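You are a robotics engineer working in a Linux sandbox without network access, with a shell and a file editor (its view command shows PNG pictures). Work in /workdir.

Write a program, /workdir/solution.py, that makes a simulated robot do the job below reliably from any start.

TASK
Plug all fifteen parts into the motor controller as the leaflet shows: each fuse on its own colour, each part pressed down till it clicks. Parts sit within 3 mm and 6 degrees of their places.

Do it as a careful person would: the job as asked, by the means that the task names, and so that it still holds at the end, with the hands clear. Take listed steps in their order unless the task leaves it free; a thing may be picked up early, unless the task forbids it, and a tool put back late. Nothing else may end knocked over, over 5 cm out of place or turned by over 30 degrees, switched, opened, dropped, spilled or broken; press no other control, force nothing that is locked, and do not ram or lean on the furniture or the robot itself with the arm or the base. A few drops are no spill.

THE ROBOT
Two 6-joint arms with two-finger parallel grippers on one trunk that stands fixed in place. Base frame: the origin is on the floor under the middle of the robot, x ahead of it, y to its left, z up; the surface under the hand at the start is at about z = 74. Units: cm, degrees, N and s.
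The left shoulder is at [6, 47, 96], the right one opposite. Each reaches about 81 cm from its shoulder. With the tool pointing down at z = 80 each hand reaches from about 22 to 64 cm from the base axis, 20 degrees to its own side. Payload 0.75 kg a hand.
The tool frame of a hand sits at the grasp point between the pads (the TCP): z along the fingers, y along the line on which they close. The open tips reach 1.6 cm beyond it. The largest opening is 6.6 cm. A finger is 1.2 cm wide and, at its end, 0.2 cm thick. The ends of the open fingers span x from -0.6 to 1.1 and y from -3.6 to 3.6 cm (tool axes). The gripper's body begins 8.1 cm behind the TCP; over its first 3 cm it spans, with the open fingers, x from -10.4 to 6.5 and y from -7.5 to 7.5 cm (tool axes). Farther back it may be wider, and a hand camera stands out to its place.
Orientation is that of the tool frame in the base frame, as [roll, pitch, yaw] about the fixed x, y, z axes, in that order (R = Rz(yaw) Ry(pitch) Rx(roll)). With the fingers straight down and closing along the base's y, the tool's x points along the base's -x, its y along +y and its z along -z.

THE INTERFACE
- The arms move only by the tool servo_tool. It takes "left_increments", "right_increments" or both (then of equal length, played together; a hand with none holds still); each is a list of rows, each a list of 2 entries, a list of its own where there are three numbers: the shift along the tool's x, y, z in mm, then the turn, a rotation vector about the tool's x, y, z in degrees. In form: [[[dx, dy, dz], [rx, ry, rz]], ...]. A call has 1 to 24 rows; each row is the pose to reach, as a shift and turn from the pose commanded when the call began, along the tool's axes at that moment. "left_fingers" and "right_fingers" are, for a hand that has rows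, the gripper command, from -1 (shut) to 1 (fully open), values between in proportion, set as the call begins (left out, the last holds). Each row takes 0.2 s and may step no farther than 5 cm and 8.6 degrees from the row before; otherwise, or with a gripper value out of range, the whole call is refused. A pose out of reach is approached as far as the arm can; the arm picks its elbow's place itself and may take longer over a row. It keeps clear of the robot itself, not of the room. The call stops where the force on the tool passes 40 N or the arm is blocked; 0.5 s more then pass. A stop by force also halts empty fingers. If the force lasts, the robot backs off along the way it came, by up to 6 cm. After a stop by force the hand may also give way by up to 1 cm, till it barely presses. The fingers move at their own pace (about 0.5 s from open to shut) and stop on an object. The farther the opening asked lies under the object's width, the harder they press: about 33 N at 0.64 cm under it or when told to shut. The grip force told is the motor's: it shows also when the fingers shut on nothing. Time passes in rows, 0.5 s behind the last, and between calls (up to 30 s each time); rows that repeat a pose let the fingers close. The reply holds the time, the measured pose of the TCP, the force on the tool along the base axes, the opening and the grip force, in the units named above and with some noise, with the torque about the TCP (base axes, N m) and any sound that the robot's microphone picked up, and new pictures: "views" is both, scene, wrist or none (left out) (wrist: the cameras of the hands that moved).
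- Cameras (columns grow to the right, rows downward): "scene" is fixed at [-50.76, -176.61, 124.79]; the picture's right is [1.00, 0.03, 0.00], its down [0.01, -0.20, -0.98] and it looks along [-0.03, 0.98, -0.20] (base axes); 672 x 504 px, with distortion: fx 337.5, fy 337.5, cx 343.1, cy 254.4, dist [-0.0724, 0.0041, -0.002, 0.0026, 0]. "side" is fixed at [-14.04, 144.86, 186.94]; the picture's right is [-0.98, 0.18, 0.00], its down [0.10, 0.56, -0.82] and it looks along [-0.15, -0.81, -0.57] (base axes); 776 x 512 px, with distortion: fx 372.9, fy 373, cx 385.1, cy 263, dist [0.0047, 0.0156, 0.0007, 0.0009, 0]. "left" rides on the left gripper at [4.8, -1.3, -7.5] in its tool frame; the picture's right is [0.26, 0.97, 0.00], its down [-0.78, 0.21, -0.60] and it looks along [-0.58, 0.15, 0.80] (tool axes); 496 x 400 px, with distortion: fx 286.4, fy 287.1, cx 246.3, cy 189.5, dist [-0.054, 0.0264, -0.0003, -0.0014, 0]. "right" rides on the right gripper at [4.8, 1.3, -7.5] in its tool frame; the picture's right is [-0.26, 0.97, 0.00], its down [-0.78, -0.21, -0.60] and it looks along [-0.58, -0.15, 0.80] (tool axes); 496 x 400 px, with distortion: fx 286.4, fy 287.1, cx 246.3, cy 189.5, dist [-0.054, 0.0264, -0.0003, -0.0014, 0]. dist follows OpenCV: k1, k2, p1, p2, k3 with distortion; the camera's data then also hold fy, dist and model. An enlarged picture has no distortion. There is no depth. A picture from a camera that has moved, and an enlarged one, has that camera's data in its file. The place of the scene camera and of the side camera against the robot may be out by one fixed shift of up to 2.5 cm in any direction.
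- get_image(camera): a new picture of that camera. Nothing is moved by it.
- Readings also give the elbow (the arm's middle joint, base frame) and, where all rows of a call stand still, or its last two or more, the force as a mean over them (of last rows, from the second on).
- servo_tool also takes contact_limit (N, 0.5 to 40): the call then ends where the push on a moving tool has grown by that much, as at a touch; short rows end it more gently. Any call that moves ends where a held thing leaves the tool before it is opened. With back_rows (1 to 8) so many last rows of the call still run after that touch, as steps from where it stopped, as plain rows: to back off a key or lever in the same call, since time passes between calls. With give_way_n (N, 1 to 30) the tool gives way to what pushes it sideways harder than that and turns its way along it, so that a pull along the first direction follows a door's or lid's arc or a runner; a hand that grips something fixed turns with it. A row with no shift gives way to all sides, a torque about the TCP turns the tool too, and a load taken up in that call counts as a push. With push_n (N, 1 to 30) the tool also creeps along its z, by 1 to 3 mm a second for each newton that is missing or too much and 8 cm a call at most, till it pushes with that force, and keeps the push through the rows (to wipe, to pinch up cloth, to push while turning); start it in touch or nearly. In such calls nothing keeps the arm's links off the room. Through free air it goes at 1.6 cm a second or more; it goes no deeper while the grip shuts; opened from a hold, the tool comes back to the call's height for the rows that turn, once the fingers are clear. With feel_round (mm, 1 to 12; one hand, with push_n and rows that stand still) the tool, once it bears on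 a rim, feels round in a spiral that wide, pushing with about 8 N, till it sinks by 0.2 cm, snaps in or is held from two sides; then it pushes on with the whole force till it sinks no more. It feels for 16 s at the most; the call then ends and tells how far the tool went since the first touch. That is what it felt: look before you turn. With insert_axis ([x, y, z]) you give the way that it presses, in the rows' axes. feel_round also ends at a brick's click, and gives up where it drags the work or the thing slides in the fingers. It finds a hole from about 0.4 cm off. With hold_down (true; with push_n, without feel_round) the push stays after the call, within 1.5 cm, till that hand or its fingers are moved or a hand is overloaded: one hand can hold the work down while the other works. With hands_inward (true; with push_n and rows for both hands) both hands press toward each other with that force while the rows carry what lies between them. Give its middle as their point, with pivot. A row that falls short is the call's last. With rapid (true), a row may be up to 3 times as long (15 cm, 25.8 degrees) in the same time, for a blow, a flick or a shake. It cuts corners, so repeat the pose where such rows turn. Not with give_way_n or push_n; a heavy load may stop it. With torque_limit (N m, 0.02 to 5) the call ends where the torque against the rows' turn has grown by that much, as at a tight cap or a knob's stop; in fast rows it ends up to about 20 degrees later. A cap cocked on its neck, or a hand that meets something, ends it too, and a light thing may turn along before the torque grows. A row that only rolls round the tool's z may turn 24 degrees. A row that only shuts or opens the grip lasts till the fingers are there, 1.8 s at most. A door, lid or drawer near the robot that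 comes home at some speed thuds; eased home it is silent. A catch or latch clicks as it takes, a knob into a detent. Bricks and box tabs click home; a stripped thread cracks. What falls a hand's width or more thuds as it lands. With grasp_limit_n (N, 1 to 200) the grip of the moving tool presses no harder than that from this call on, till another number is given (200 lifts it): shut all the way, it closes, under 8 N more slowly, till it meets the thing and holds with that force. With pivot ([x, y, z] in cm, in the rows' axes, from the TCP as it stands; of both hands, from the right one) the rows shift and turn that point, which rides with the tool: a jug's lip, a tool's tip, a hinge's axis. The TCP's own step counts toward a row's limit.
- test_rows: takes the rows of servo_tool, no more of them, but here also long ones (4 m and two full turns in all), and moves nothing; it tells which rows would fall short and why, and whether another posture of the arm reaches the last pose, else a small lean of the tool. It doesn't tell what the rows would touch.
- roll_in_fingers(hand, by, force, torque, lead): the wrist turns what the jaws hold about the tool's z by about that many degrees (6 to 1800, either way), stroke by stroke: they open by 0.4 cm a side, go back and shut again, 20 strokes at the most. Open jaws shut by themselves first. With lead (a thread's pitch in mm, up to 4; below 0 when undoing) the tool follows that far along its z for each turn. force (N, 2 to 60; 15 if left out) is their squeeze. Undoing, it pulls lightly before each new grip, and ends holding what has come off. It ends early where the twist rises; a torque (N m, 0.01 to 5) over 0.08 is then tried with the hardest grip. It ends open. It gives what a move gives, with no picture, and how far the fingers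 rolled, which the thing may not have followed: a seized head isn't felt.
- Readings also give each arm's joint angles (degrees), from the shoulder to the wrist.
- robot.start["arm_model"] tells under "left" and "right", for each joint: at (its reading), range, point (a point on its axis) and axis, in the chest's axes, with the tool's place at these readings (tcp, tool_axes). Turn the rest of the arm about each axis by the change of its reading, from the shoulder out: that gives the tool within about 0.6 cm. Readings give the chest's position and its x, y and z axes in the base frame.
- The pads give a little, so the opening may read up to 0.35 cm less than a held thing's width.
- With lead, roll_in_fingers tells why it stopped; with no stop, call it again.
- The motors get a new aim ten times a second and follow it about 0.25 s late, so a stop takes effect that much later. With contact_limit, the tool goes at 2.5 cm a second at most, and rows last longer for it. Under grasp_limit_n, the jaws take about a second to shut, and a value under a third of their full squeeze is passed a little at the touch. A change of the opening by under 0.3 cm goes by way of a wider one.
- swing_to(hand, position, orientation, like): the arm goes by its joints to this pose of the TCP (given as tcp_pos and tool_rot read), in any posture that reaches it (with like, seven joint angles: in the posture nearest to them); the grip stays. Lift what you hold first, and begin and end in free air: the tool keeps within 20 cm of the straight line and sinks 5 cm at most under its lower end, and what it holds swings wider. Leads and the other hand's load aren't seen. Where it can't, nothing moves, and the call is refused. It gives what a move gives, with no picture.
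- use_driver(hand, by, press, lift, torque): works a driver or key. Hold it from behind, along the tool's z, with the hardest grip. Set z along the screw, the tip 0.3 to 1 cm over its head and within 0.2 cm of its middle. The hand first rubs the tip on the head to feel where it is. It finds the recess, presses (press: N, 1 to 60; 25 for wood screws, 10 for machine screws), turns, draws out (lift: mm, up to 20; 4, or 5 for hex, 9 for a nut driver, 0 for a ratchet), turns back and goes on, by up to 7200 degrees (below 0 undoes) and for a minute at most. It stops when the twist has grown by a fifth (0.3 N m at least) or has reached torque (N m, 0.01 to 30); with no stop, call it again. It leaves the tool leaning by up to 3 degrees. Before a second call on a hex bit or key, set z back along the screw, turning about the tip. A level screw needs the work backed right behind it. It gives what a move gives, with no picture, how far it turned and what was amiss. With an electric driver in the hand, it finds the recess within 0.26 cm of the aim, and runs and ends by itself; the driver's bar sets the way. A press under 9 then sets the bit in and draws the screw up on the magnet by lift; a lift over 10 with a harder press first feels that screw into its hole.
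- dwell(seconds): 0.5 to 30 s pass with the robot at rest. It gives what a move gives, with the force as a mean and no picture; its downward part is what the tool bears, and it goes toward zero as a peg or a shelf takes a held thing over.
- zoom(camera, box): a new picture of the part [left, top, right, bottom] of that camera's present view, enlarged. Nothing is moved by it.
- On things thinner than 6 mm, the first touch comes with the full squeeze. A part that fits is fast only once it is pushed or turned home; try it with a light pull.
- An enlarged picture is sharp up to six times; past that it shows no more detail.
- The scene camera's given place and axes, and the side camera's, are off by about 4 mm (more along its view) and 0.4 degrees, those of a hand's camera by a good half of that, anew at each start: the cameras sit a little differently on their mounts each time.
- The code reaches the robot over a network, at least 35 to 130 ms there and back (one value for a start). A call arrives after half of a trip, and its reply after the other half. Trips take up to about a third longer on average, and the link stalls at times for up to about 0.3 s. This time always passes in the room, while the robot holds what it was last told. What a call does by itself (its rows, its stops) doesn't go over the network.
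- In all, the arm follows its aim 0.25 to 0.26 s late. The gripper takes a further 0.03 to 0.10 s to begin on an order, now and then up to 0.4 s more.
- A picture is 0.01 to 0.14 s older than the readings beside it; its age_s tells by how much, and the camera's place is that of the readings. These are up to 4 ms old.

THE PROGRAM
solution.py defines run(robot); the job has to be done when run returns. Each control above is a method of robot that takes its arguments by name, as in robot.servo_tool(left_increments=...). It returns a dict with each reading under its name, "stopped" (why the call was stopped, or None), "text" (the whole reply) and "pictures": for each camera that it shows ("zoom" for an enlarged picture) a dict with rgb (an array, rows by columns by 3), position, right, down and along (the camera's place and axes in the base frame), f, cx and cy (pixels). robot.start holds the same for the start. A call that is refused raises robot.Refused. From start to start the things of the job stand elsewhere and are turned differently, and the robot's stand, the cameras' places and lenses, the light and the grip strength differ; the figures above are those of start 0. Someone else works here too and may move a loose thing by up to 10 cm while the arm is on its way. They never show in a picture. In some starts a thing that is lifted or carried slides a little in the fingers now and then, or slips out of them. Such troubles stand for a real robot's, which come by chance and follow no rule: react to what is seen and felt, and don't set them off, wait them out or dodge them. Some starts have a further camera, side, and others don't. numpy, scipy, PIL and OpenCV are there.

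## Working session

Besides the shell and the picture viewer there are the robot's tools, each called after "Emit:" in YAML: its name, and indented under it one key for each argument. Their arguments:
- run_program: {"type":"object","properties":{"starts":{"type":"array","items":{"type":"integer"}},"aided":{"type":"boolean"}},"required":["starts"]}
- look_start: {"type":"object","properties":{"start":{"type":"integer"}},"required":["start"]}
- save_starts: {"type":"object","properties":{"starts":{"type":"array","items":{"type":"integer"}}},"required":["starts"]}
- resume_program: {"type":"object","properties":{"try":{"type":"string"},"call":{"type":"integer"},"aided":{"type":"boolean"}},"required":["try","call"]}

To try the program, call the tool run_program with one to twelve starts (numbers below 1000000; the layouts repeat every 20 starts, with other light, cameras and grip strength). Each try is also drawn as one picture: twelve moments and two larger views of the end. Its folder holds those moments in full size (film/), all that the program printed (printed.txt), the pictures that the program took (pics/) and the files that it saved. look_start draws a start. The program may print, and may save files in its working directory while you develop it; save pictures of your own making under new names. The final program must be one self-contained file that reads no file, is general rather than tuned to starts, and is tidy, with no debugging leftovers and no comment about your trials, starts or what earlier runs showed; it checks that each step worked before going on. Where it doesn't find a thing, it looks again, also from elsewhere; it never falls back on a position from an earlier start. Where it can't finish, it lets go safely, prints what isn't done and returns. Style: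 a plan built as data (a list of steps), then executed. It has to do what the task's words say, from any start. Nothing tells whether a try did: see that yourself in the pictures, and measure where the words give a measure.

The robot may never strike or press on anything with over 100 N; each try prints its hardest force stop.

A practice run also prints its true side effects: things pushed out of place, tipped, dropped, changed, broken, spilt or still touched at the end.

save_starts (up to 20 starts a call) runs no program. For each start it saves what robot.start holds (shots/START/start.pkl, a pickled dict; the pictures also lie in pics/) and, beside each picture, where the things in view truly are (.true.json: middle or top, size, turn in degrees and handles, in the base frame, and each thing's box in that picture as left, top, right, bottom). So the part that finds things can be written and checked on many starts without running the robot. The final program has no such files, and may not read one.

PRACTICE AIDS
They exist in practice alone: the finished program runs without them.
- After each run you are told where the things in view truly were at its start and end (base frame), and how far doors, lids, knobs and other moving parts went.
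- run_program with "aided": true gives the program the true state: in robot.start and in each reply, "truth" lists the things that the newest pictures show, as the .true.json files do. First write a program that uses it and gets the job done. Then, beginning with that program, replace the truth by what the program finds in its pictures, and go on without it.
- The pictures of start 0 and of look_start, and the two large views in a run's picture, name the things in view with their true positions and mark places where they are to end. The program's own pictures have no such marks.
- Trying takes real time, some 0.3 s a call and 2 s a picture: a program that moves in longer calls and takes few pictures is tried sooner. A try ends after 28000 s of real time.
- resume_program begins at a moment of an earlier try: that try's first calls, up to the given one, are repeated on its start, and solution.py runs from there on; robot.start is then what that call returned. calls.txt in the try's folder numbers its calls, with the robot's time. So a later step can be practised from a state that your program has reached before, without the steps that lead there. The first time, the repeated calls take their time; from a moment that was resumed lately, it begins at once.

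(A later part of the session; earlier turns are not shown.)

```bash
cd /workdir && wc -l src/*.py dev/*.py && cat src/a_geometry.py src/b_kit.py
```

```text
   130 src/a_geometry.py
   190 src/b_kit.py
   272 src/c_vision.py
   277 src/d_hand.py
   215 src/e_world.py
   110 src/f_grasps.py
   249 src/g_work.py
    25 dev/armk.py
    27 dev/ba.py
    30 dev/ba_board.py
    40 dev/base0.py
     7 dev/e0.py
    16 dev/e1.py
    20 dev/e2.py
    23 dev/e3.py
    21 dev/e4.py
     4 dev/e5.py
    17 dev/e6.py
    22 dev/e7.py
    22 dev/e8.py
    27 dev/e9.py
    10 dev/ed.py
    32 dev/fake.py
    62 dev/fing.py
    42 dev/geo.py
    53 dev/harness.py
    16 dev/ik.py
    16 dev/insp.py
    19 dev/kin.py
    20 dev/lag.py
    13 dev/lag2.py
    90 dev/lib.py
    17 dev/mont.py
    15 dev/plot.py
   113 dev/pm.py
    13 dev/t_find.py
   106 dev/x1.py
  2381 total
from copy import copy, deepcopy
from dataclasses import dataclass

import cv2
import numpy as np
from scipy.spatial.transform import Rotation

# ---------------------------------------------------------------------------
# Poses (4 x 4 matrices, cm)
# ---------------------------------------------------------------------------

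DEG = np.pi / 180
UP = np.array([0.0, 0.0, 1.0])


def pose(rotation=None, position=(0, 0, 0)):
    result = np.eye(4)
    if rotation is not None:
        result[:3, :3] = rotation
    result[:3, 3] = position
    return result


def shift(x=0.0, y=0.0, z=0.0):
    return pose(None, (x, y, z))


def turn_matrix(vector):
    return cv2.Rodrigues(np.asarray(vector, float))[0]


def turn_vector(matrix):
    return Rotation.from_matrix(matrix[:3, :3]).as_rotvec()


def turn(axis, degrees):
    return pose(turn_matrix(np.eye(3)["xyz".index(axis)] * degrees * DEG))


def inverse(frame):
    return pose(frame[:3, :3].T, -frame[:3, :3].T @ frame[:3, 3])


def apply(frame, points):
    return np.asarray(points) @ frame[:3, :3].T + frame[:3, 3]


def from_twist(twist):
    """The pose of a shift (first three numbers) and a rotation vector (last three)."""
    return pose(turn_matrix(twist[3:]), twist[:3])


def to_twist(frame):
    return np.r_[frame[:3, 3], turn_vector(frame)]


def difference(goal, now):
    """Shift and rotation vector that lead from one pose to another, in the outer axes."""
    return np.r_[goal[:3, 3] - now[:3, 3], turn_vector(goal @ inverse(now))]


def moved(frame, twist):
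    """A pose shifted, and turned about its own origin, in the outer axes."""
    return pose(turn_matrix(twist[3:]) @ frame[:3, :3], frame[:3, 3] + twist[:3])


def spread(cm, degrees):
    """The covariance of a twist with these standard deviations."""
    return np.diag(np.r_[np.broadcast_to(cm, 3), np.broadcast_to(degrees, 3) * DEG] ** 2)


def length(vectors):
    return np.linalg.norm(vectors, axis=-1)


def unit(vectors):
    return vectors / length(vectors)[..., None]


def heading(frame):
    return np.arctan2(frame[1, 0] - frame[0, 1], frame[0, 0] + frame[1, 1]) / DEG


# ---------------------------------------------------------------------------
# Shapes: lists of flat, convex, coloured faces
# ---------------------------------------------------------------------------

def rectangle(x, y, size_x, size_y):
    return np.array([[1, 1], [-1, 1], [-1, -1], [1, -1]]) * [size_x / 2, size_y / 2] + [x, y]


def circle(x, y, diameter, corners=16):
    angles = np.arange(corners) * 2 * np.pi / corners
    return np.c_[np.cos(angles), np.sin(angles)] * diameter / 2 + [x, y]


def level(outline, z):
    return np.c_[outline, np.full(len(outline), z)]


def patch(outline, z, colour, layer=1):
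    """A mark that lies on a level face."""
    return [(level(outline, z + 0.002 * layer), colour)]


def solid(foot, top, side_colour, top_colour=None):
    sides = [(np.array([foot[i - 1], foot[i], top[i], top[i - 1]]), side_colour) for i in range(len(foot))]
    return sides + [(top, top_colour or side_colour), (foot[::-1], top_colour or side_colour)]


def prism(outline, low, high, side_colour, top_colour=None):
    return solid(level(outline, low), level(outline, high), side_colour, top_colour)


class Shape:
    """Faces as arrays. A face whose colour is None only hides what lies behind it."""

    def __init__(self, faces):
        corners = [corners for corners, _ in faces]
        sizes = [len(c) for c in corners]
        self.colours = np.array([colour or (np.nan,) * 3 for _, colour in faces], float)
        self.points = np.vstack(corners)
        self.low, self.high = self.points.min(0), self.points.max(0)
        self.first = np.r_[0, np.cumsum(sizes)]
        self.face_of = np.repeat(np.arange(len(faces)), sizes)
        self.next = np.concatenate([np.roll(np.arange(n), -1) + at for n, at in zip(sizes, self.first)])
        a, b, c = (self.points[self.first[:-1] + i] for i in range(3))
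        self.normals = unit(np.cross(b - a, c - b))




# ---------------------------------------------------------------------------
# What the kit and the fingers look like. Colours are (side, top).
# The board's frame: origin in the middle of its face, x toward the motor sockets, z up.
# A part's frame: origin at its foot, axes as the board's once it is plugged in.
# ---------------------------------------------------------------------------

BOARD_GREEN = (54, 94, 56)
MAT_BLUE = (130, 146, 150)
WOOD = (190, 148, 95)
PAD_PINK = (118, 72, 71), (217, 141, 132)
BLACK = (17, 16, 14), (43, 39, 34)
SLOT = (10, 9, 8)
SOCKET_RED = (70, 12, 8), (184, 42, 33)
SOCKET_GREEN = (36, 77, 30), (100, 176, 84)
PLUG_GREEN = (58, 90, 40), (114, 152, 84)
ORANGE = (170, 84, 33), (218, 122, 30)
PURPLE = (48, 22, 50), (75, 33, 78)
NAVY = (18, 28, 55), (39, 62, 110)
DARK_RED = (95, 26, 22), (134, 34, 26)
METAL = (108, 88, 84), (154, 136, 117)
WHITE = (140, 125, 108), (195, 183, 166)
FUSE_COLOURS = {"red": ((112, 20, 17), (168, 39, 31)), "blue": ((38, 47, 76), (40, 82, 137)),
                "yellow": ((136, 88, 25), (196, 150, 30))}
GOLD = (150, 110, 40), (190, 145, 55)
PRINT = (140, 155, 130)
FINGER = (30, 26, 21)

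BOARD_SIZE = 16.4, 24.4
PADS = [(1.02, y, 21.0, 14.9) for y in (22.04, -22.04)]
MAT = 1.0, 0, 30.0, 60.0
TABLE_Z, MAT_Z, PAD_Z, SOCKET_Z = -2.42, -1.42, -0.42, 0.86
PIN_LENGTH, PIN_PITCH = 0.8, 0.254


def block(x, y, size_x, size_y, low, high, colours):
    return prism(rectangle(x, y, size_x, size_y), low, high, *colours)


def slotted(x, y, size_x, size_y, colours=BLACK, slot=SLOT, wall=0.21):
    return (block(x, y, size_x, size_y, 0, SOCKET_Z, colours)
            + patch(rectangle(x, y, size_x - 2 * wall, size_y - 2 * wall), SOCKET_Z, slot))


def printed_frame(size_x, size_y, line=0.08):
    return [face for side in (1, -1) for outline in (rectangle(side * size_x / 2, 0, line, size_y + line),
                                                     rectangle(0, side * size_y / 2, size_x - line, line))
            for face in patch(outline, 0, PRINT)]


def header(x, count, colours=BLACK):
    """A row of pins under a module."""
    faces = block(x, 0, 0.25, count * PIN_PITCH, PIN_LENGTH, 1.04, colours)
    for y in (np.arange(count) - (count - 1) / 2) * PIN_PITCH:
        faces += block(x, y, 0.07, 0.07, 0, PIN_LENGTH, GOLD)[:4]
    return faces


def heat_sink():
    faces, outline = block(0, 0, 1.06, 1.2, 1.2, 1.45, METAL), rectangle(0, 1.845, 1.06, 0.79)[::-1]
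    for y in np.arange(-2, 3) * 0.27:
        faces += solid(np.insert(outline, 1, y - 0.06, 1), np.insert(outline, 1, y + 0.06, 1), (136, 118, 106), (80, 62, 62))
    return faces


@dataclass(eq=False)
class Kind:
    """A kind of part.

    body: the block (size x, size y, low, high) that the fingers hold; floor: how low on the part
    the fingertips may be as it goes home; holds: the directions, in degrees from its y, across
    which it can be held; depth: how far it goes into its socket; twins: the turns that leave it
    looking the same.
    """
    name: str
    colours: tuple
    faces: list
    socket: list
    body: tuple
    floor: float
    holds: tuple = (0, 90)
    twins: tuple = (0,)
    depth: float = PIN_LENGTH
    seat_z: float = SOCKET_Z - PIN_LENGTH
    in_foam: float = 0.75
    stands: bool = True

    def __post_init__(self):
        self.shape = Shape(self.faces)
        self.middle = np.array([0, 0, (self.body[2] + self.shape.high[2]) / 2])
        self.radius = length(self.shape.points - self.middle).max()


def fuse(colour):
    colours = FUSE_COLOURS[colour]
    socket = patch(rectangle(0, 0, 2.24, 1.82), 0, colours[1]) + block(0, 0, 1.82, 0.53, 0, SOCKET_Z, BLACK)
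    faces = (block(0, 0, 1.8, 0.44, 0.8, 1.8, colours) + block(0, 0, 1.9, 0.52, 1.8, 2.0, colours)
             + patch(rectangle(0, 0, 0.7, 0.36), 2.0, None))
    for x in (-0.46, 0.46):
        faces += block(x, 0, 0.52, 0.07, 0, PIN_LENGTH, METAL)
        socket += patch(rectangle(x, 0, 0.54, 0.18), SOCKET_Z, SLOT)
    return Kind(colour + " fuse", colours, faces, socket,
                body=(1.85, 0.5, 0.8, 2.0), floor=1.05, twins=(0, 180), stands=False)


PLUG = Kind("terminal plug", PLUG_GREEN,
            block(0, 0, 1.19, 2.07, 0.8, 2.4, PLUG_GREEN) + block(0, 0, 0.58, 1.55, 0, 0.8, PLUG_GREEN),
            slotted(0, 0, 1.08, 2.08, SOCKET_GREEN, (26, 66, 21), 0.23) + printed_frame(2.38, 2.48),
            body=(1.2, 2.1, 0.8, 2.4), floor=1.1, holds=(0, 90, 30, -30), twins=(0, 180))
RELAY = Kind("relay", ORANGE,
             block(0, 0, 2.0, 2.68, 0.8, 1.22, BLACK) + block(0, 0, 2.0, 2.63, 1.22, 4.16, ORANGE)
             + block(0, 0.65, 1.4, 0.1, 0, 0.8, METAL) + block(0, -0.65, 1.4, 0.1, 0, 0.8, METAL),
             slotted(0, 0.65, 1.89, 0.61) + slotted(0, -0.65, 1.89, 0.61) + printed_frame(2.47, 3.07),
             body=(2.0, 2.68, 1.2, 3.6), floor=2.0, twins=(0, 180))
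DRIVER = Kind("driver", PURPLE,
              header(0.635, 8, SOCKET_RED) + header(-0.635, 6) + block(0, 0, 1.53, 2.08, 1.04, 1.2, PURPLE)
              + patch(rectangle(0.66, 0, 0.2, 2.06), 1.2, SOCKET_RED[1]) + heat_sink(),
              slotted(0.635, 0, 0.62, 2.33, SOCKET_RED, SOCKET_RED[0]) + slotted(-0.635, 0, 0.62, 1.82)
              + printed_frame(2.39, 2.47),
              body=(1.53, 2.08, 1.04, 1.2), floor=0.72)
PROCESSOR = Kind("processor", NAVY,
                 header(0.89, 16) + header(-0.89, 12) + block(0, 0, 2.18, 4.74, 1.04, 1.22, NAVY)
                 + block(0, -0.7, 1.57, 2.56, 1.22, 1.78, METAL) + block(0, 2.09, 0.81, 0.8, 1.22, 1.49, METAL)
                 + patch(rectangle(0, 1.13, 0.53, 0.53), 1.27, BLACK[1]),
                 slotted(0.89, 0, 0.62, 4.35) + slotted(-0.89, 0, 0.62, 3.34) + printed_frame(2.55, 5.29),
                 body=(2.18, 4.8, 1.04, 1.22), floor=0.55)
DISPLAY = Kind("display", DARK_RED,
               header(1.02, 10) + header(-1.02, 6) + block(0, 0, 2.56, 4.59, 1.04, 1.22, DARK_RED)
               + block(0.33, 0, 1.92, 4.2, 1.22, 1.97, WHITE) + patch(rectangle(0.33, 0, 1.68, 3.98), 1.97, BLACK[1]),
               slotted(1.02, 0, 0.62, 2.83) + slotted(-1.02, 0, 0.62, 1.82) + printed_frame(2.96, 4.97),
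               body=(2.56, 4.59, 1.04, 1.22), floor=0.55)
KNOB = Kind("knob", BLACK,
            prism(circle(0, 0, 1.96), 0, 1.62, *BLACK) + patch(circle(0, 0, 1.52), 1.62, WHITE[1]),
            block(0, 0, 1.4, 1.4, 0, SOCKET_Z, (None, METAL[1])) + prism(circle(0, 0, 0.6, 12), SOCKET_Z, 1.9, *WHITE),
            body=(0, 0, 0, 1.6), floor=0.3, holds=tuple(range(0, 180, 15)), twins=tuple(range(0, 360, 15)),
            depth=1.0, seat_z=0.92, in_foam=0)
FUSES = {colour: fuse(colour) for colour in FUSE_COLOURS}


@dataclass(eq=False)
class Socket:
    name: str
    kind: Kind
    x: float
    y: float

    def __post_init__(self):
        self.faces = [(corners + [self.x, self.y, 0], colour) for corners, colour in self.kind.socket]
        self.shape = Shape([face for face in self.faces if face[0][:, 2].max() > 0.1])
        self.seat = shift(self.x, self.y, self.kind.seat_z)


# The board as the leaflet draws it: each socket's name, what goes there, and its place.
SOCKETS = {entry[0]: Socket(*entry) for entry in [
    ("MOTOR 1", PLUG, 5.6, 9.2), ("MOTOR 2", PLUG, 5.6, 5.0), ("MOTOR 3", PLUG, 5.6, 0.8),
    ("RELAY 1", RELAY, 5.6, -4.4), ("RELAY 2", RELAY, 5.6, -9.6),
    ("DRIVER 1", DRIVER, 0.2, 9.2), ("DRIVER 2", DRIVER, 0.2, 5.0), ("DRIVER 3", DRIVER, 0.2, 0.8),
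    ("10 A", FUSES["red"], 0.4, -3.6), ("15 A", FUSES["blue"], 0.4, -7.0), ("20 A", FUSES["yellow"], 0.4, -10.4),
    ("PROCESSOR", PROCESSOR, -5.0, 8.2), ("DISPLAY", DISPLAY, -5.0, 0.8),
    ("SPEED", KNOB, -5.0, -5.0), ("TORQUE", KNOB, -5.0, -9.8),
]}

BOARD = Shape(block(0, 0, *BOARD_SIZE, -0.16, 0, ((40, 70, 42), BOARD_GREEN))
              + block(0, 0, 17.0, 25.0, MAT_Z, -0.6, (None,))
              + [face for socket in SOCKETS.values() for face in socket.faces])
TRAY = Shape(block(*MAT, TABLE_Z, MAT_Z, (WOOD, MAT_BLUE)) + patch(rectangle(-2, 0, 44, 62), TABLE_Z, WOOD)
             + [face for pad in PADS for face in block(*pad, MAT_Z, PAD_Z, PAD_PINK)])
LEVELS = [(MAT, MAT_Z), ((0, 0, *BOARD_SIZE), 0)] + [(pad, PAD_Z) for pad in PADS]
BACKDROP = Shape(patch(rectangle(0, 0, 400, 400)[::-1], 60, (150, 150, 150)))


def fingertips(opening):
    """The wedge-shaped ends of both fingers, in the tool frame."""
    faces = []
    for side in (1, -1):
        root, tip = (level(rectangle(x, side * (opening / 2 + y), size_x, size_y), z)
                     for x, y, size_x, size_y, z in ((-0.02, 1.57, 4.32, 2.05, -4.4), (0.39, 0.04, 1.0, 0.12, 1.6)))
        faces += solid(root, tip, FINGER)
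    return Shape(faces)


def knuckles(opening):
    """The rest of the fingers, as far as the hand's camera sees it."""
    outline = np.array([(-1.6, -4.3), (1.7, -3.5), (2.5, -4.0), (2.9, -4.8), (2.6, -5.7), (1.2, -7.2), (-1.7, -9)])
    faces = []
    for side in (1, -1):
        low, high = sorted(side * (opening / 2 + y) for y in (0.4, 2.6))
        faces += solid(np.insert(outline, 1, low, 1), np.insert(outline, 1, high, 1), None)
    return Shape(faces)
```

```bash
cd /workdir && cat src/d_hand.py
```

```text
# ---------------------------------------------------------------------------
# The arms
# ---------------------------------------------------------------------------

DOWN = pose(np.diag([-1.0, 1.0, -1.0]))
FULL_OPENING = 6.6
MOST_ROWS, ROW_SECONDS = 24, 0.2

# How the soft joints trail their aims. A joint's lever is how far the tool rises per radian.
SAG_PER_LEVER = np.array([0, 2.13, 1.37, 2.2, 0.76, 0]) * DEG / 100
DEAD_BAND = np.array([0.15, 0.23, 0, 0.19, 0.21, 0.2]) * DEG
DEAD_BAND_PER_LEVER = np.array([0, 1.16, 1.37, 0, 0, 0]) * DEG / 100
GIVE_PER_TORQUE = np.array([0.25, 0.235, 0.147, 0.59, 0.59, 1]) * DEG / 100


class Trouble(Exception):
    """A step did not work."""


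def pointing(yaw, tilt):
    """The tool's attitude, leaning from straight down toward the direction yaw."""
    return turn("z", yaw) @ turn("y", -tilt) @ DOWN


def between(start, end, share):
    return moved(start, difference(end, start) * share)


def shares(start, end, cm, degrees):
    """Where to divide the way between two poses, so that no step is longer than this."""
    way = difference(end, start)
    count = int(max(length(way[:3]) / cm, length(way[3:]) / (degrees * DEG))) + 1
    return np.arange(1, count + 1) / count


class Link:
    """The robot, its newest readings, and the count of clicks that it has heard."""

    def __init__(self, robot):
        self.robot, self.readings, self.clicks = robot, dict(robot.start), 0

    def call(self, name, **arguments):
        try:
            reply = getattr(self.robot, name)(**arguments)
        except self.robot.Refused as refusal:
            raise Trouble(f"{name} was refused: {refusal}") from refusal
        self.readings.update(reply)
        self.clicks += any(sound in str(reply.get("heard")) for sound in ("snap", "click"))
        return reply


class Chain:
    """The six joints of an arm, as the motors read them. At zero readings the arm points straight up."""

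    def __init__(self, start, side):
        model = start["arm_model"][side]
        chest = shift(*start["chest position"])
        self.used = [i for i, (low, high) in enumerate(model["range"]) if high > low]
        self.range = np.radians(model["range"])[self.used]
        self.points = apply(chest, model["point"])[self.used]
        self.axes = unit(np.array(model["axis"])[self.used])
        self.tool = chest @ shift(*model["tcp"])
        tool, axes, self.points = self._joints(-np.radians(model["at"])[self.used])
        self.tool, self.axes = shift(*tool[:3, 3]), np.round(axes)
        self.shoulder, elbow, wrist = self.points[[1, 2, 4]]
        self.upper, self.fore, self.hand = length([elbow - self.shoulder, wrist - elbow, tool[:3, 3] - wrist])
        self.crook = np.arcsin((elbow - self.shoulder)[0] / self.upper)

    def _joints(self, angles):
        frame, axes, points = np.eye(4), [], []
        for axis, point, angle in zip(self.axes, self.points, angles):
            axes.append(frame[:3, :3] @ axis)
            points.append(apply(frame, point))
            rotation = turn_matrix(axis * angle)
            frame = frame @ pose(rotation, point - rotation @ point)
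        return frame @ self.tool, np.array(axes), np.array(points)

    def forward(self, angles):
        return self._joints(angles)[0]

    def slopes(self, angles):
        """The tool's twist for each joint's turn."""
        tool, axes, points = self._joints(angles)
        return np.c_[np.cross(axes, tool[:3, 3] - points), axes].T

    def backward(self, goal):
        """The joint angles for a pose, with the elbow up; stretched if the pose is too far."""
        wrist = apply(goal, [0, 0, -self.hand]) - self.shoulder
        bend = np.arccos(np.clip((wrist @ wrist - self.upper ** 2 - self.fore ** 2) / (2 * self.upper * self.fore), -1, 1))
        lean = np.arctan2(length(wrist[:2]), wrist[2]) - np.arctan2(np.sin(bend), self.upper / self.fore + np.cos(bend))
        bearing = np.arctan2(wrist[1], wrist[0])
        rest = turn("y", -(lean + bend) / DEG) @ turn("z", -bearing / DEG) @ goal
        return self.axes.sum(1) * [bearing, lean - self.crook, bend + self.crook, np.arctan2(rest[1, 2], rest[0, 2]),
                                   np.arccos(np.clip(rest[2, 2], -1, 1)), np.arctan2(rest[2, 1], -rest[2, 0])]


class Calibration:
    """A Kalman filter for where the tool truly is, in the board's frame, at given joint angles.

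    Its state: the joints' offsets and gains, the place of the arm's foot, and a rest that holds locally.
    """

    MIDDLE = np.array([0, 0.8, 1.1, 0, 0.7, 0])
    REST = spread(0.12, 0.3)

    def __init__(self, chain, board):
        self.chain, self.base = chain, inverse(board)
        self.state = np.zeros(24)
        self.covariance = np.diag(np.r_[(np.array([1, 1.5, 2, 3.5, 3.5, 3.5]) * DEG) ** 2, np.full(6, 0.012 ** 2),
                                        np.diag(spread((4, 4, 1), (0.4, 0.4, 6))), np.diag(self.REST)])
        self.last_seen = np.zeros(6)

    def tool(self, angles, state=None):
        offsets, gains, foot, rest = np.reshape(self.state if state is None else state, (4, 6))
        frame = self.chain.forward(angles + offsets + gains * (angles - self.MIDDLE))
        return from_twist(foot) @ self.base @ frame @ from_twist(rest)

    def angles(self, goal):
        """The readings at which the tool is at a goal."""
        offsets, gains, foot, rest = np.reshape(self.state, (4, 6))
        angles = self.chain.backward(inverse(from_twist(foot) @ self.base) @ goal @ inverse(from_twist(rest)))
        return (angles - offsets + gains * self.MIDDLE) / (1 + gains)

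    def _slopes(self, angles):
        undo = inverse(self.tool(angles))
        return np.array([to_twist(undo @ self.tool(angles, self.state + step)) for step in np.eye(24) * 1e-4]).T / 1e-4

    def predict(self, angles):
        """Let the local rest fade with the way gone. Gives the covariance of the tool's pose, in its axes."""
        keep = 0.9 * np.exp(-length(angles - self.last_seen) / 0.5)
        fading = np.r_[np.ones(18), np.full(6, keep)]
        self.state, self.last_seen = self.state * fading, angles
        self.covariance = self.covariance * np.outer(fading, fading)
        self.covariance[18:, 18:] += (1 - keep ** 2) * self.REST
        slopes = self._slopes(angles)
        return slopes @ self.covariance @ slopes.T

    def loosen(self, cm):
        """Allow for the kit having slid on the table."""
        self.covariance[12:18, 12:18] += spread((cm, cm, 0), (0, 0, 2 * cm))

    def update(self, angles, seen, covariance):
        slopes = self._slopes(angles)
        expected = slopes @ self.covariance @ slopes.T
        gain = self.covariance @ slopes.T @ np.linalg.inv(expected)
        for _ in range(3):
            self.state = self.state + gain @ to_twist(inverse(self.tool(angles)) @ seen)
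        self.covariance = self.covariance - gain @ (expected - covariance) @ gain.T


class Hand:
    """An arm with its gripper and camera. Its poses are in the board's frame."""

    def __init__(self, link, side):
        self.link, self.side = link, side
        self.sign = 1 if side == "left" else -1
        self.chain = Chain(link.robot.start, side)
        self.calibration = Calibration(self.chain, np.eye(4))
        self.lens = link.robot.start["pictures"][side]
        axes = Rotation.from_matrix(np.transpose([self.lens[key] for key in ("right", "down", "along")]))
        self.mount = inverse(self.read_pose()) @ pose(axes.as_matrix(), self.lens["position"])
        self.command = self.read_pose()
        self.part = self.in_hand = None

    def reading(self, name):
        return self.link.readings[f"{self.side}_{name}"]

    def read_pose(self):
        attitude = Rotation.from_euler("xyz", self.reading("tool_rot"), degrees=True)
        return pose(attitude.as_matrix(), self.reading("tcp_pos"))

    def angles(self):
        """The joint angles, refined by the tool's position, which reads finer."""
        angles = np.radians(self.reading("joint angles"))[self.chain.used]
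        miss = self.reading("tcp_pos") - self.chain.forward(angles)[:3, 3]
        return angles + np.linalg.pinv(self.chain.slopes(angles)[:3]) @ miss

    def tool(self):
        return self.calibration.tool(self.angles())

    def held(self):
        return self.tool() @ self.in_hand

    def fingers(self):
        opening, tool = self.reading("opening"), self.tool()
        return [(fingertips(opening), tool), (knuckles(opening), tool)]

    def strain(self, tool):
        """How awkward a pose is for the arm; infinite if it cannot work there."""
        _, shoulder, elbow, roll, wrist, twist = self.calibration.angles(tool) / DEG
        if shoulder > 67 or elbow < 24 or not 12 < wrist < 120 or abs(roll) > 130 or abs(twist) > 168:
            return np.inf
        return sum(max(excess, 0) ** 2 for excess in ((shoulder - 52) / 6, (50 - elbow) / 12, (30 - wrist) / 10))

    def viewpoint(self, target, distance, azimuth, elevation):
        """The tool's pose at which the camera faces a point."""
        attitude = pointing(azimuth - self.sign * 14.5, 53 - elevation)
        return shift(*(target - apply(attitude @ self.mount, [0, 0, distance]))) @ attitude

    def picture(self, at=None, zoom=1.0):
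        """A view of the hand's camera, enlarged round a point."""
        camera = self.tool() @ self.mount
        size = np.array(self.lens["rgb"].shape[1::-1])
        half = size / zoom / 2
        middle = half if at is None else np.clip(View(self.lens, camera).project(at), half, size - half)
        box = [int(round(edge)) for edge in np.r_[middle - half, middle + half]]
        return View(self.link.call("zoom", camera=self.side, box=box)["pictures"]["zoom"], camera)

    def synchronise(self):
        """In free air: make the commanded pose, from which all rows count, a known one."""
        goal = shift(z=1) @ self.read_pose()
        self.link.call("swing_to", hand=self.side, position=goal[:3, 3].tolist(), orientation=self.reading("tool_rot"))
        self.command = goal

    def outward(self):
        """The level direction from the shoulder to the tool."""
        shoulder = apply(self.tool() @ inverse(self.read_pose()), self.chain.shoulder)
        return unit((self.tool()[:3, 3] - shoulder) * [1, 1, 0])

    def _aim(self, angles, sides=0.0, force=(0, 0, 0)):
        """The command that brings the joints to these angles from these sides, and pushes with a force."""
        slopes = self.chain.slopes(angles)[:3]
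        torques = (self.read_pose() @ inverse(self.tool()))[:3, :3] @ force @ slopes
        aim = (angles + slopes[2] * SAG_PER_LEVER + torques * GIVE_PER_TORQUE
               + sides * (DEAD_BAND + np.abs(slopes[2]) * DEAD_BAND_PER_LEVER))
        return self.chain.forward(np.clip(aim, *(self.chain.range + [0.6 * DEG, -0.6 * DEG]).T))

    def _send(self, aims, opening=None):
        rows = [between(start, end, share) for start, end in zip([self.command] + aims, aims)
                for share in shares(start, end, 4.9, 8.4)]
        options = {}
        if opening is not None:
            options[self.side + "_fingers"] = float(np.clip(2 * opening / FULL_OPENING - 1, -1, 1))
        for first in range(0, len(rows), MOST_ROWS):
            batch = rows[first:first + MOST_ROWS]
            twists = [to_twist(inverse(self.command) @ row) for row in batch]
            options[self.side + "_increments"] = [[(t[:3] * 10).tolist(), (t[3:] / DEG).tolist()] for t in twists]
            reply = self.link.call("servo_tool", **options)
            if reply["stopped"] or "out of reach" in reply["text"]:
                self.command = self.read_pose()
                raise Trouble(reply["stopped"] or f"the {self.side} hand cannot reach there")
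            self.command = batch[-1]

    def move(self, *goals, speed=16.0, opening=None, force=(0, 0, 0)):
        """Go through poses on straight lines (cm/s), taking up the joints' dead bands first."""
        aims, angles = [], self.angles()
        for goal, pace in zip(goals, np.broadcast_to(speed, len(goals))):
            start, end = angles, self.calibration.angles(goal)
            first, last = self.chain.forward(start), self.chain.forward(end)
            stages = shares(first, last, pace * ROW_SECONDS, 7)
            for share in stages:
                attitude = self.chain.forward(start + share * (end - start))[:3, :3]
                ahead = self.chain.backward(pose(attitude, between(first, last, share)[:3, 3]))
                sides = np.clip((ahead - angles) * len(stages) / (0.1 * DEG), -1, 1)
                if share == stages[0]:
                    aims.append(self._aim(angles, sides))
                aims.append(self._aim(ahead, sides, force))
                angles = ahead
        self._send(aims, opening)

    def carry(self, *goals, **options):
        """Move the held part through poses."""
        self.move(*(goal @ inverse(self.in_hand) for goal in goals), **options)

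    def slide(self, way, force, rows=3):
        """Go a short way while pushing with a force, the shoulder always ready to sink."""
        start = self.angles()
        change = self.calibration.angles(shift(*way) @ self.tool()) - start
        sides = np.clip(change / (0.1 * DEG), -1, 1)
        sides[1] = 1
        self._send([self._aim(start + change * row / rows, sides, force) for row in range(rows + 1)])

    def press(self, force, rows=2, opening=None):
        """Stay in place and bear down with a force (N)."""
        self._send([self._aim(self.angles(), force=-force * UP)] * rows, opening)
```

```bash
cd /workdir && cat src/g_work.py
```

```text
# ---------------------------------------------------------------------------
# Skills
# ---------------------------------------------------------------------------

TRAVEL_Z = 5.0
IN_FINGERS = spread((0.3, 0.1, 0.3), (4, 10, 4))


class SlotSearch:
    """Where the slot may be, against where it was seen, after touches that did not go in."""

    STEP, PLAY = 0.02, 0.04

    def __init__(self):
        self.offsets = np.stack(np.meshgrid(*[np.arange(-15, 16) * self.STEP] * 2), -1)
        self.chance = sum(weight * np.exp(-0.5 * (length(self.offsets) / cm) ** 2) for weight, cm in ((1, 0.04), (0.05, 0.1)))
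        self.aim, self.misses = np.zeros(2), []

    def next_offset(self):
        trim = np.sum(self.misses, 0) / (len(self.misses) + 1)
        self.aim = self.offsets.reshape(-1, 2)[np.argmax(cv2.GaussianBlur(self.chance, (0, 0), 2.5))] - trim
        return self.aim

    def blocked_at(self, offset):
        self.misses.append(offset - self.aim)
        self.chance *= 1 - 0.8 * (np.abs(self.offsets - offset).max(-1) < self.PLAY)


class Worker:
    """Both hands at the bench."""

    def __init__(self, robot):
        self.link = Link(robot)
        self.hands = [Hand(self.link, side) for side in ("left", "right")]
        self.bench = Bench(self.hands)

    def other(self, hand):
        return self.hands[hand is self.hands[0]]

    # Moving about

    def lifted(self, hand, tool):
        """A pose raised until the hand and what it holds pass over everything."""
        points = hand_points(FULL_OPENING)[0]
        if hand.part:
            points = np.vstack([points, apply(hand.in_hand, hand.part.kind.shape.points)])
        return shift(z=max(0, TRAVEL_Z - apply(tool, points)[:, 2].min())) @ tool

    def travel(self, hand, goal, opening=None):
        """Go up, across and down to a pose."""
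        start = hand.tool()
        legs = [(self.lifted(hand, start), 10), (self.lifted(hand, goal), 18), (goal, 7)]
        legs = [leg for leg, (before, _) in zip(legs, [(start, 0)] + legs) if length(difference(leg[0], before)) > 0.01]
        hand.move(*(leg[0] for leg in legs), speed=[leg[1] for leg in legs], opening=opening)

    def stand_aside(self, hand):
        goal = shift(-12, hand.sign * 26, 9) @ pointing(-hand.sign * 45, 20)
        if length(difference(goal, hand.tool())) > 2:
            self.travel(hand, goal)

    # Looking

    def look(self, hand, at=None, zoom=1.0):
        view = hand.picture(at, zoom)
        if not self.bench.register(hand, view):
            hand.calibration.loosen(0.5)
            self.bench.register(hand, view, 130)
        return view

    def find_kit(self):
        for hand in self.hands:
            hand.move(shift(38, hand.sign * 30, 100) @ DOWN, opening=FULL_OPENING)
            hand.synchronise()
        for hand in self.hands:
            for x, y, z in ((43, 4, 100), (40, 0, 103), (46, 10, 100), (40, -6, 104), (36, 14, 106)):
                hand.move(shift(x, hand.sign * y, z) @ pointing(-hand.sign * 15, 12))
                view = hand.picture()
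                find_mount(hand, view)
                if find_board(hand, view):
                    break
            else:
                raise Trouble("the main board is not to be seen")
            self.bench.register(hand, view, 12)
            for y, distance, azimuth, elevation in ((6, 27, 0, 50), (3, 21, 50, 32), (8, 19, 0, 30)):
                hand.move(hand.viewpoint([0, hand.sign * y, 0], distance, -hand.sign * azimuth, elevation))
                self.bench.register(hand, hand.picture(), 24)
            self.find_parts(hand)
            self.stand_aside(hand)

    def find_parts(self, hand):
        """Look over the pad on this hand's side."""
        views, middle = [], np.array([0, hand.sign * 22, 0])
        for distance, elevation, zoom in ((31, 55, 2.0), (25, 40, 1.6)):
            hand.move(hand.viewpoint(middle, distance, 0, elevation))
            views.append(self.look(hand, middle, zoom))
        for kind in sorted({socket.kind for socket in SOCKETS.values()}, key=lambda kind: (-kind.radius, kind.name)):
            wanted = sum(socket.kind is kind for socket in SOCKETS.values())
            for _ in range(wanted - sum(part.kind is kind for part in self.bench.parts)):
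                sighting = self.bench.find(kind, views)
                if sighting.merit < 0.25:
                    break
                self.bench.parts.append(Part(kind, sighting.pose))

    def inspect(self, hand):
        """Find how the part sits in the hand, with both cameras. Gives how far its foot was from where it was thought."""
        kind, watcher = hand.part.kind, self.other(hand)
        before = hand.held()
        at = apply(before, [0, 0, 0.3])
        views = [hand.picture(at, 1.6), watcher.picture(at, 4.5)]
        for each, view in zip((hand, watcher), views):
            if not self.bench.register(each, view):
                each.calibration.loosen(0.5)
                self.bench.register(each, view, 130)
        tool, best = hand.tool(), Sighting(hand.held())
        pivot = pose(tool[:3, :3], apply(hand.held(), kind.middle))
        for lean, reaches in ((0, (12, 6, 3)), (0, (40, 12, 4)), (10, (40, 12, 4)), (-10, (40, 12, 4)),
                              (22, (60, 12, 4)), (-22, (60, 12, 4))):
            guess = pivot @ turn("y", lean) @ inverse(pivot) @ hand.held()
            sighting = self.bench.sight(kind, guess, views, IN_FINGERS, axes=tool[:3, :3], reaches=reaches)
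            best = max(best, sighting, key=lambda each: each.merit)
            if best.edges > 0.6:
                break
        hand.in_hand = inverse(tool) @ best.pose
        return length(difference(best.pose, before)[:3])

    # Handling

    def pick(self, grasp, part):
        hand, kind = grasp.hand, part.kind
        self.bench.go_by(TRAY if abs(part.middle()[1]) > BOARD_SIZE[1] / 2 else BOARD)
        self.stand_aside(self.other(hand))
        self.travel(hand, shift(z=2.5) @ part.pose @ grasp.tool, grasp.width + FINGER_ROOM)
        for zoom, height in ((1.0, 0.8), (1.2, 0)):
            view = self.look(hand, part.middle(), zoom)
            in_foam = part.pose[2, 3] < surface(part.middle()) - 0.4
            sighting = self.bench.sight(kind, part.pose, [view], IN_FOAM if in_foam else ON_SURFACE, part, reaches=(30, 10, 4))
            if sighting.merit < 0.2:
                raise Trouble(f"the {kind.name} is not where it was")
            part.pose = sighting.pose
            goal = part.pose @ grasp.tool
            tips = apply(goal, [[x, 0, TIP_Z] for x in TIP_X])
            lands = tips[:, 2].min() < surface(part.middle()) + 0.1
            hand.move(shift(z=height - 0.15 * lands) @ goal, speed=4)
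        for _ in range(3):
            if length(difference(goal, hand.tool())[:3]) < 0.2:
                break
            hand.move(goal, speed=3)
        hand.press(1.5, 3, opening=0)
        if abs(hand.reading("opening") - grasp.width) > 0.35:
            raise Trouble(f"the fingers did not take the {kind.name}")
        in_hand = inverse(hand.tool()) @ part.pose
        across = apply(in_hand, kind.shape.points)[:, 1]
        hand.part, hand.in_hand, part.pose = part, shift(y=-(across.min() + across.max()) / 2) @ in_hand, None
        self.pull_out(hand)

    def pull_out(self, hand):
        """Draw the part straight up. Pins that bind in the foam get a harder pull."""
        start = hand.tool()
        for force in (5, 9, 13, 7, 17):
            hand.move(shift(z=1.1) @ start, speed=2, force=force * UP)
            if hand.tool()[2, 3] > start[2, 3] + 0.95:
                break
        else:
            raise Trouble(f"the {hand.part.kind.name} is stuck")
        for each in self.hands:
            each.calibration.loosen(0.05)

    def bring(self, hand, place):
        """Hold the part just above a place, where the other hand's camera sees it too."""
        watcher = self.other(hand)
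        self.bench.go_by(BOARD)
        self.travel(hand, shift(z=0.9) @ place @ inverse(hand.in_hand))
        self.travel(watcher, watcher.viewpoint(apply(place, UP / 2), 25, -watcher.sign * 68, 28), FULL_OPENING)
        self.inspect(hand)
        for _ in range(3):
            hand.carry(shift(z=0.4) @ place, speed=3)
            if self.inspect(hand) < 0.15:
                break

    def release(self, hand):
        part = hand.part
        hand.press(1.0)
        part.pose = hand.held()
        hand.part = hand.in_hand = None
        hand.press(0, opening=hand.reading("opening") + FINGER_ROOM)
        hand.move(shift(z=2.5) @ hand.tool(), speed=5)
        for each in self.hands:
            each.calibration.loosen(0.05)
        views = [self.look(hand, part.middle(), 1.6), self.look(self.other(hand), part.middle(), 4.5)]
        sighting = self.bench.sight(part.kind, part.pose, views, spread(0.3, 4), part, reaches=(30, 10, 4))
        part.pose = sighting.pose
        return sighting

    def set_down(self, hand, place):
        self.bring(hand, place)
        hand.carry(shift(z=-0.25) @ place, speed=1.5)
        self.release(hand)

    def insert(self, hand, socket):
        part = hand.part
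        mouth = shift(z=part.kind.depth) @ socket.seat
        self.bring(hand, mouth)
        search = SlotSearch()
        for touch in range(1, 25):
            aim = shift(*search.next_offset()) @ mouth
            clicks = self.link.clicks
            hand.carry(shift(z=0.3) @ aim, speed=3)
            if touch % 6 == 0:
                self.inspect(hand)
            hand.carry(shift(z=-0.45) @ aim, speed=1.5)
            miss = difference(hand.held(), mouth)
            if miss[2] > -0.17:
                search.blocked_at(miss[:2])
            elif self.press_home(hand, socket, clicks):
                part.socket = socket
                self.release(hand)
                part.pose = socket.seat
                return
        raise Trouble(f"the {part.kind.name} does not go into {socket.name}")

    def press_home(self, hand, socket, clicks):
        """Slide the part down its slot and press harder and harder. Tells whether it clicked."""
        def proud():
            return hand.held()[2, 3] - socket.seat[2, 3]

        hand.move(shift(z=-proud() - 0.2) @ hand.tool(), speed=1.5)
        for force in (10, 14, 18, 22, 26, 30):
            if self.link.clicks > clicks or (force > 14 and proud() > 0.45):
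                break
            hand.press(force)
        if self.link.clicks == clicks:
            hand.press(0)
            hand.move(shift(z=hand.part.kind.depth + 0.5 - proud()) @ hand.tool(), speed=2)
            self.inspect(hand)
        return self.link.clicks > clicks

    def plug_in(self, name):
        socket = SOCKETS[name]
        part = max((part for part in self.bench.parts if part.kind is socket.kind and not part.socket),
                   key=lambda part: part.pose[1, 3])
        while not part.socket:
            grasp, place = next_move(self.bench, part, socket)
            self.pick(grasp, part)
            if place is socket.seat:
                self.insert(grasp.hand, socket)
            else:
                self.set_down(grasp.hand, place)
```

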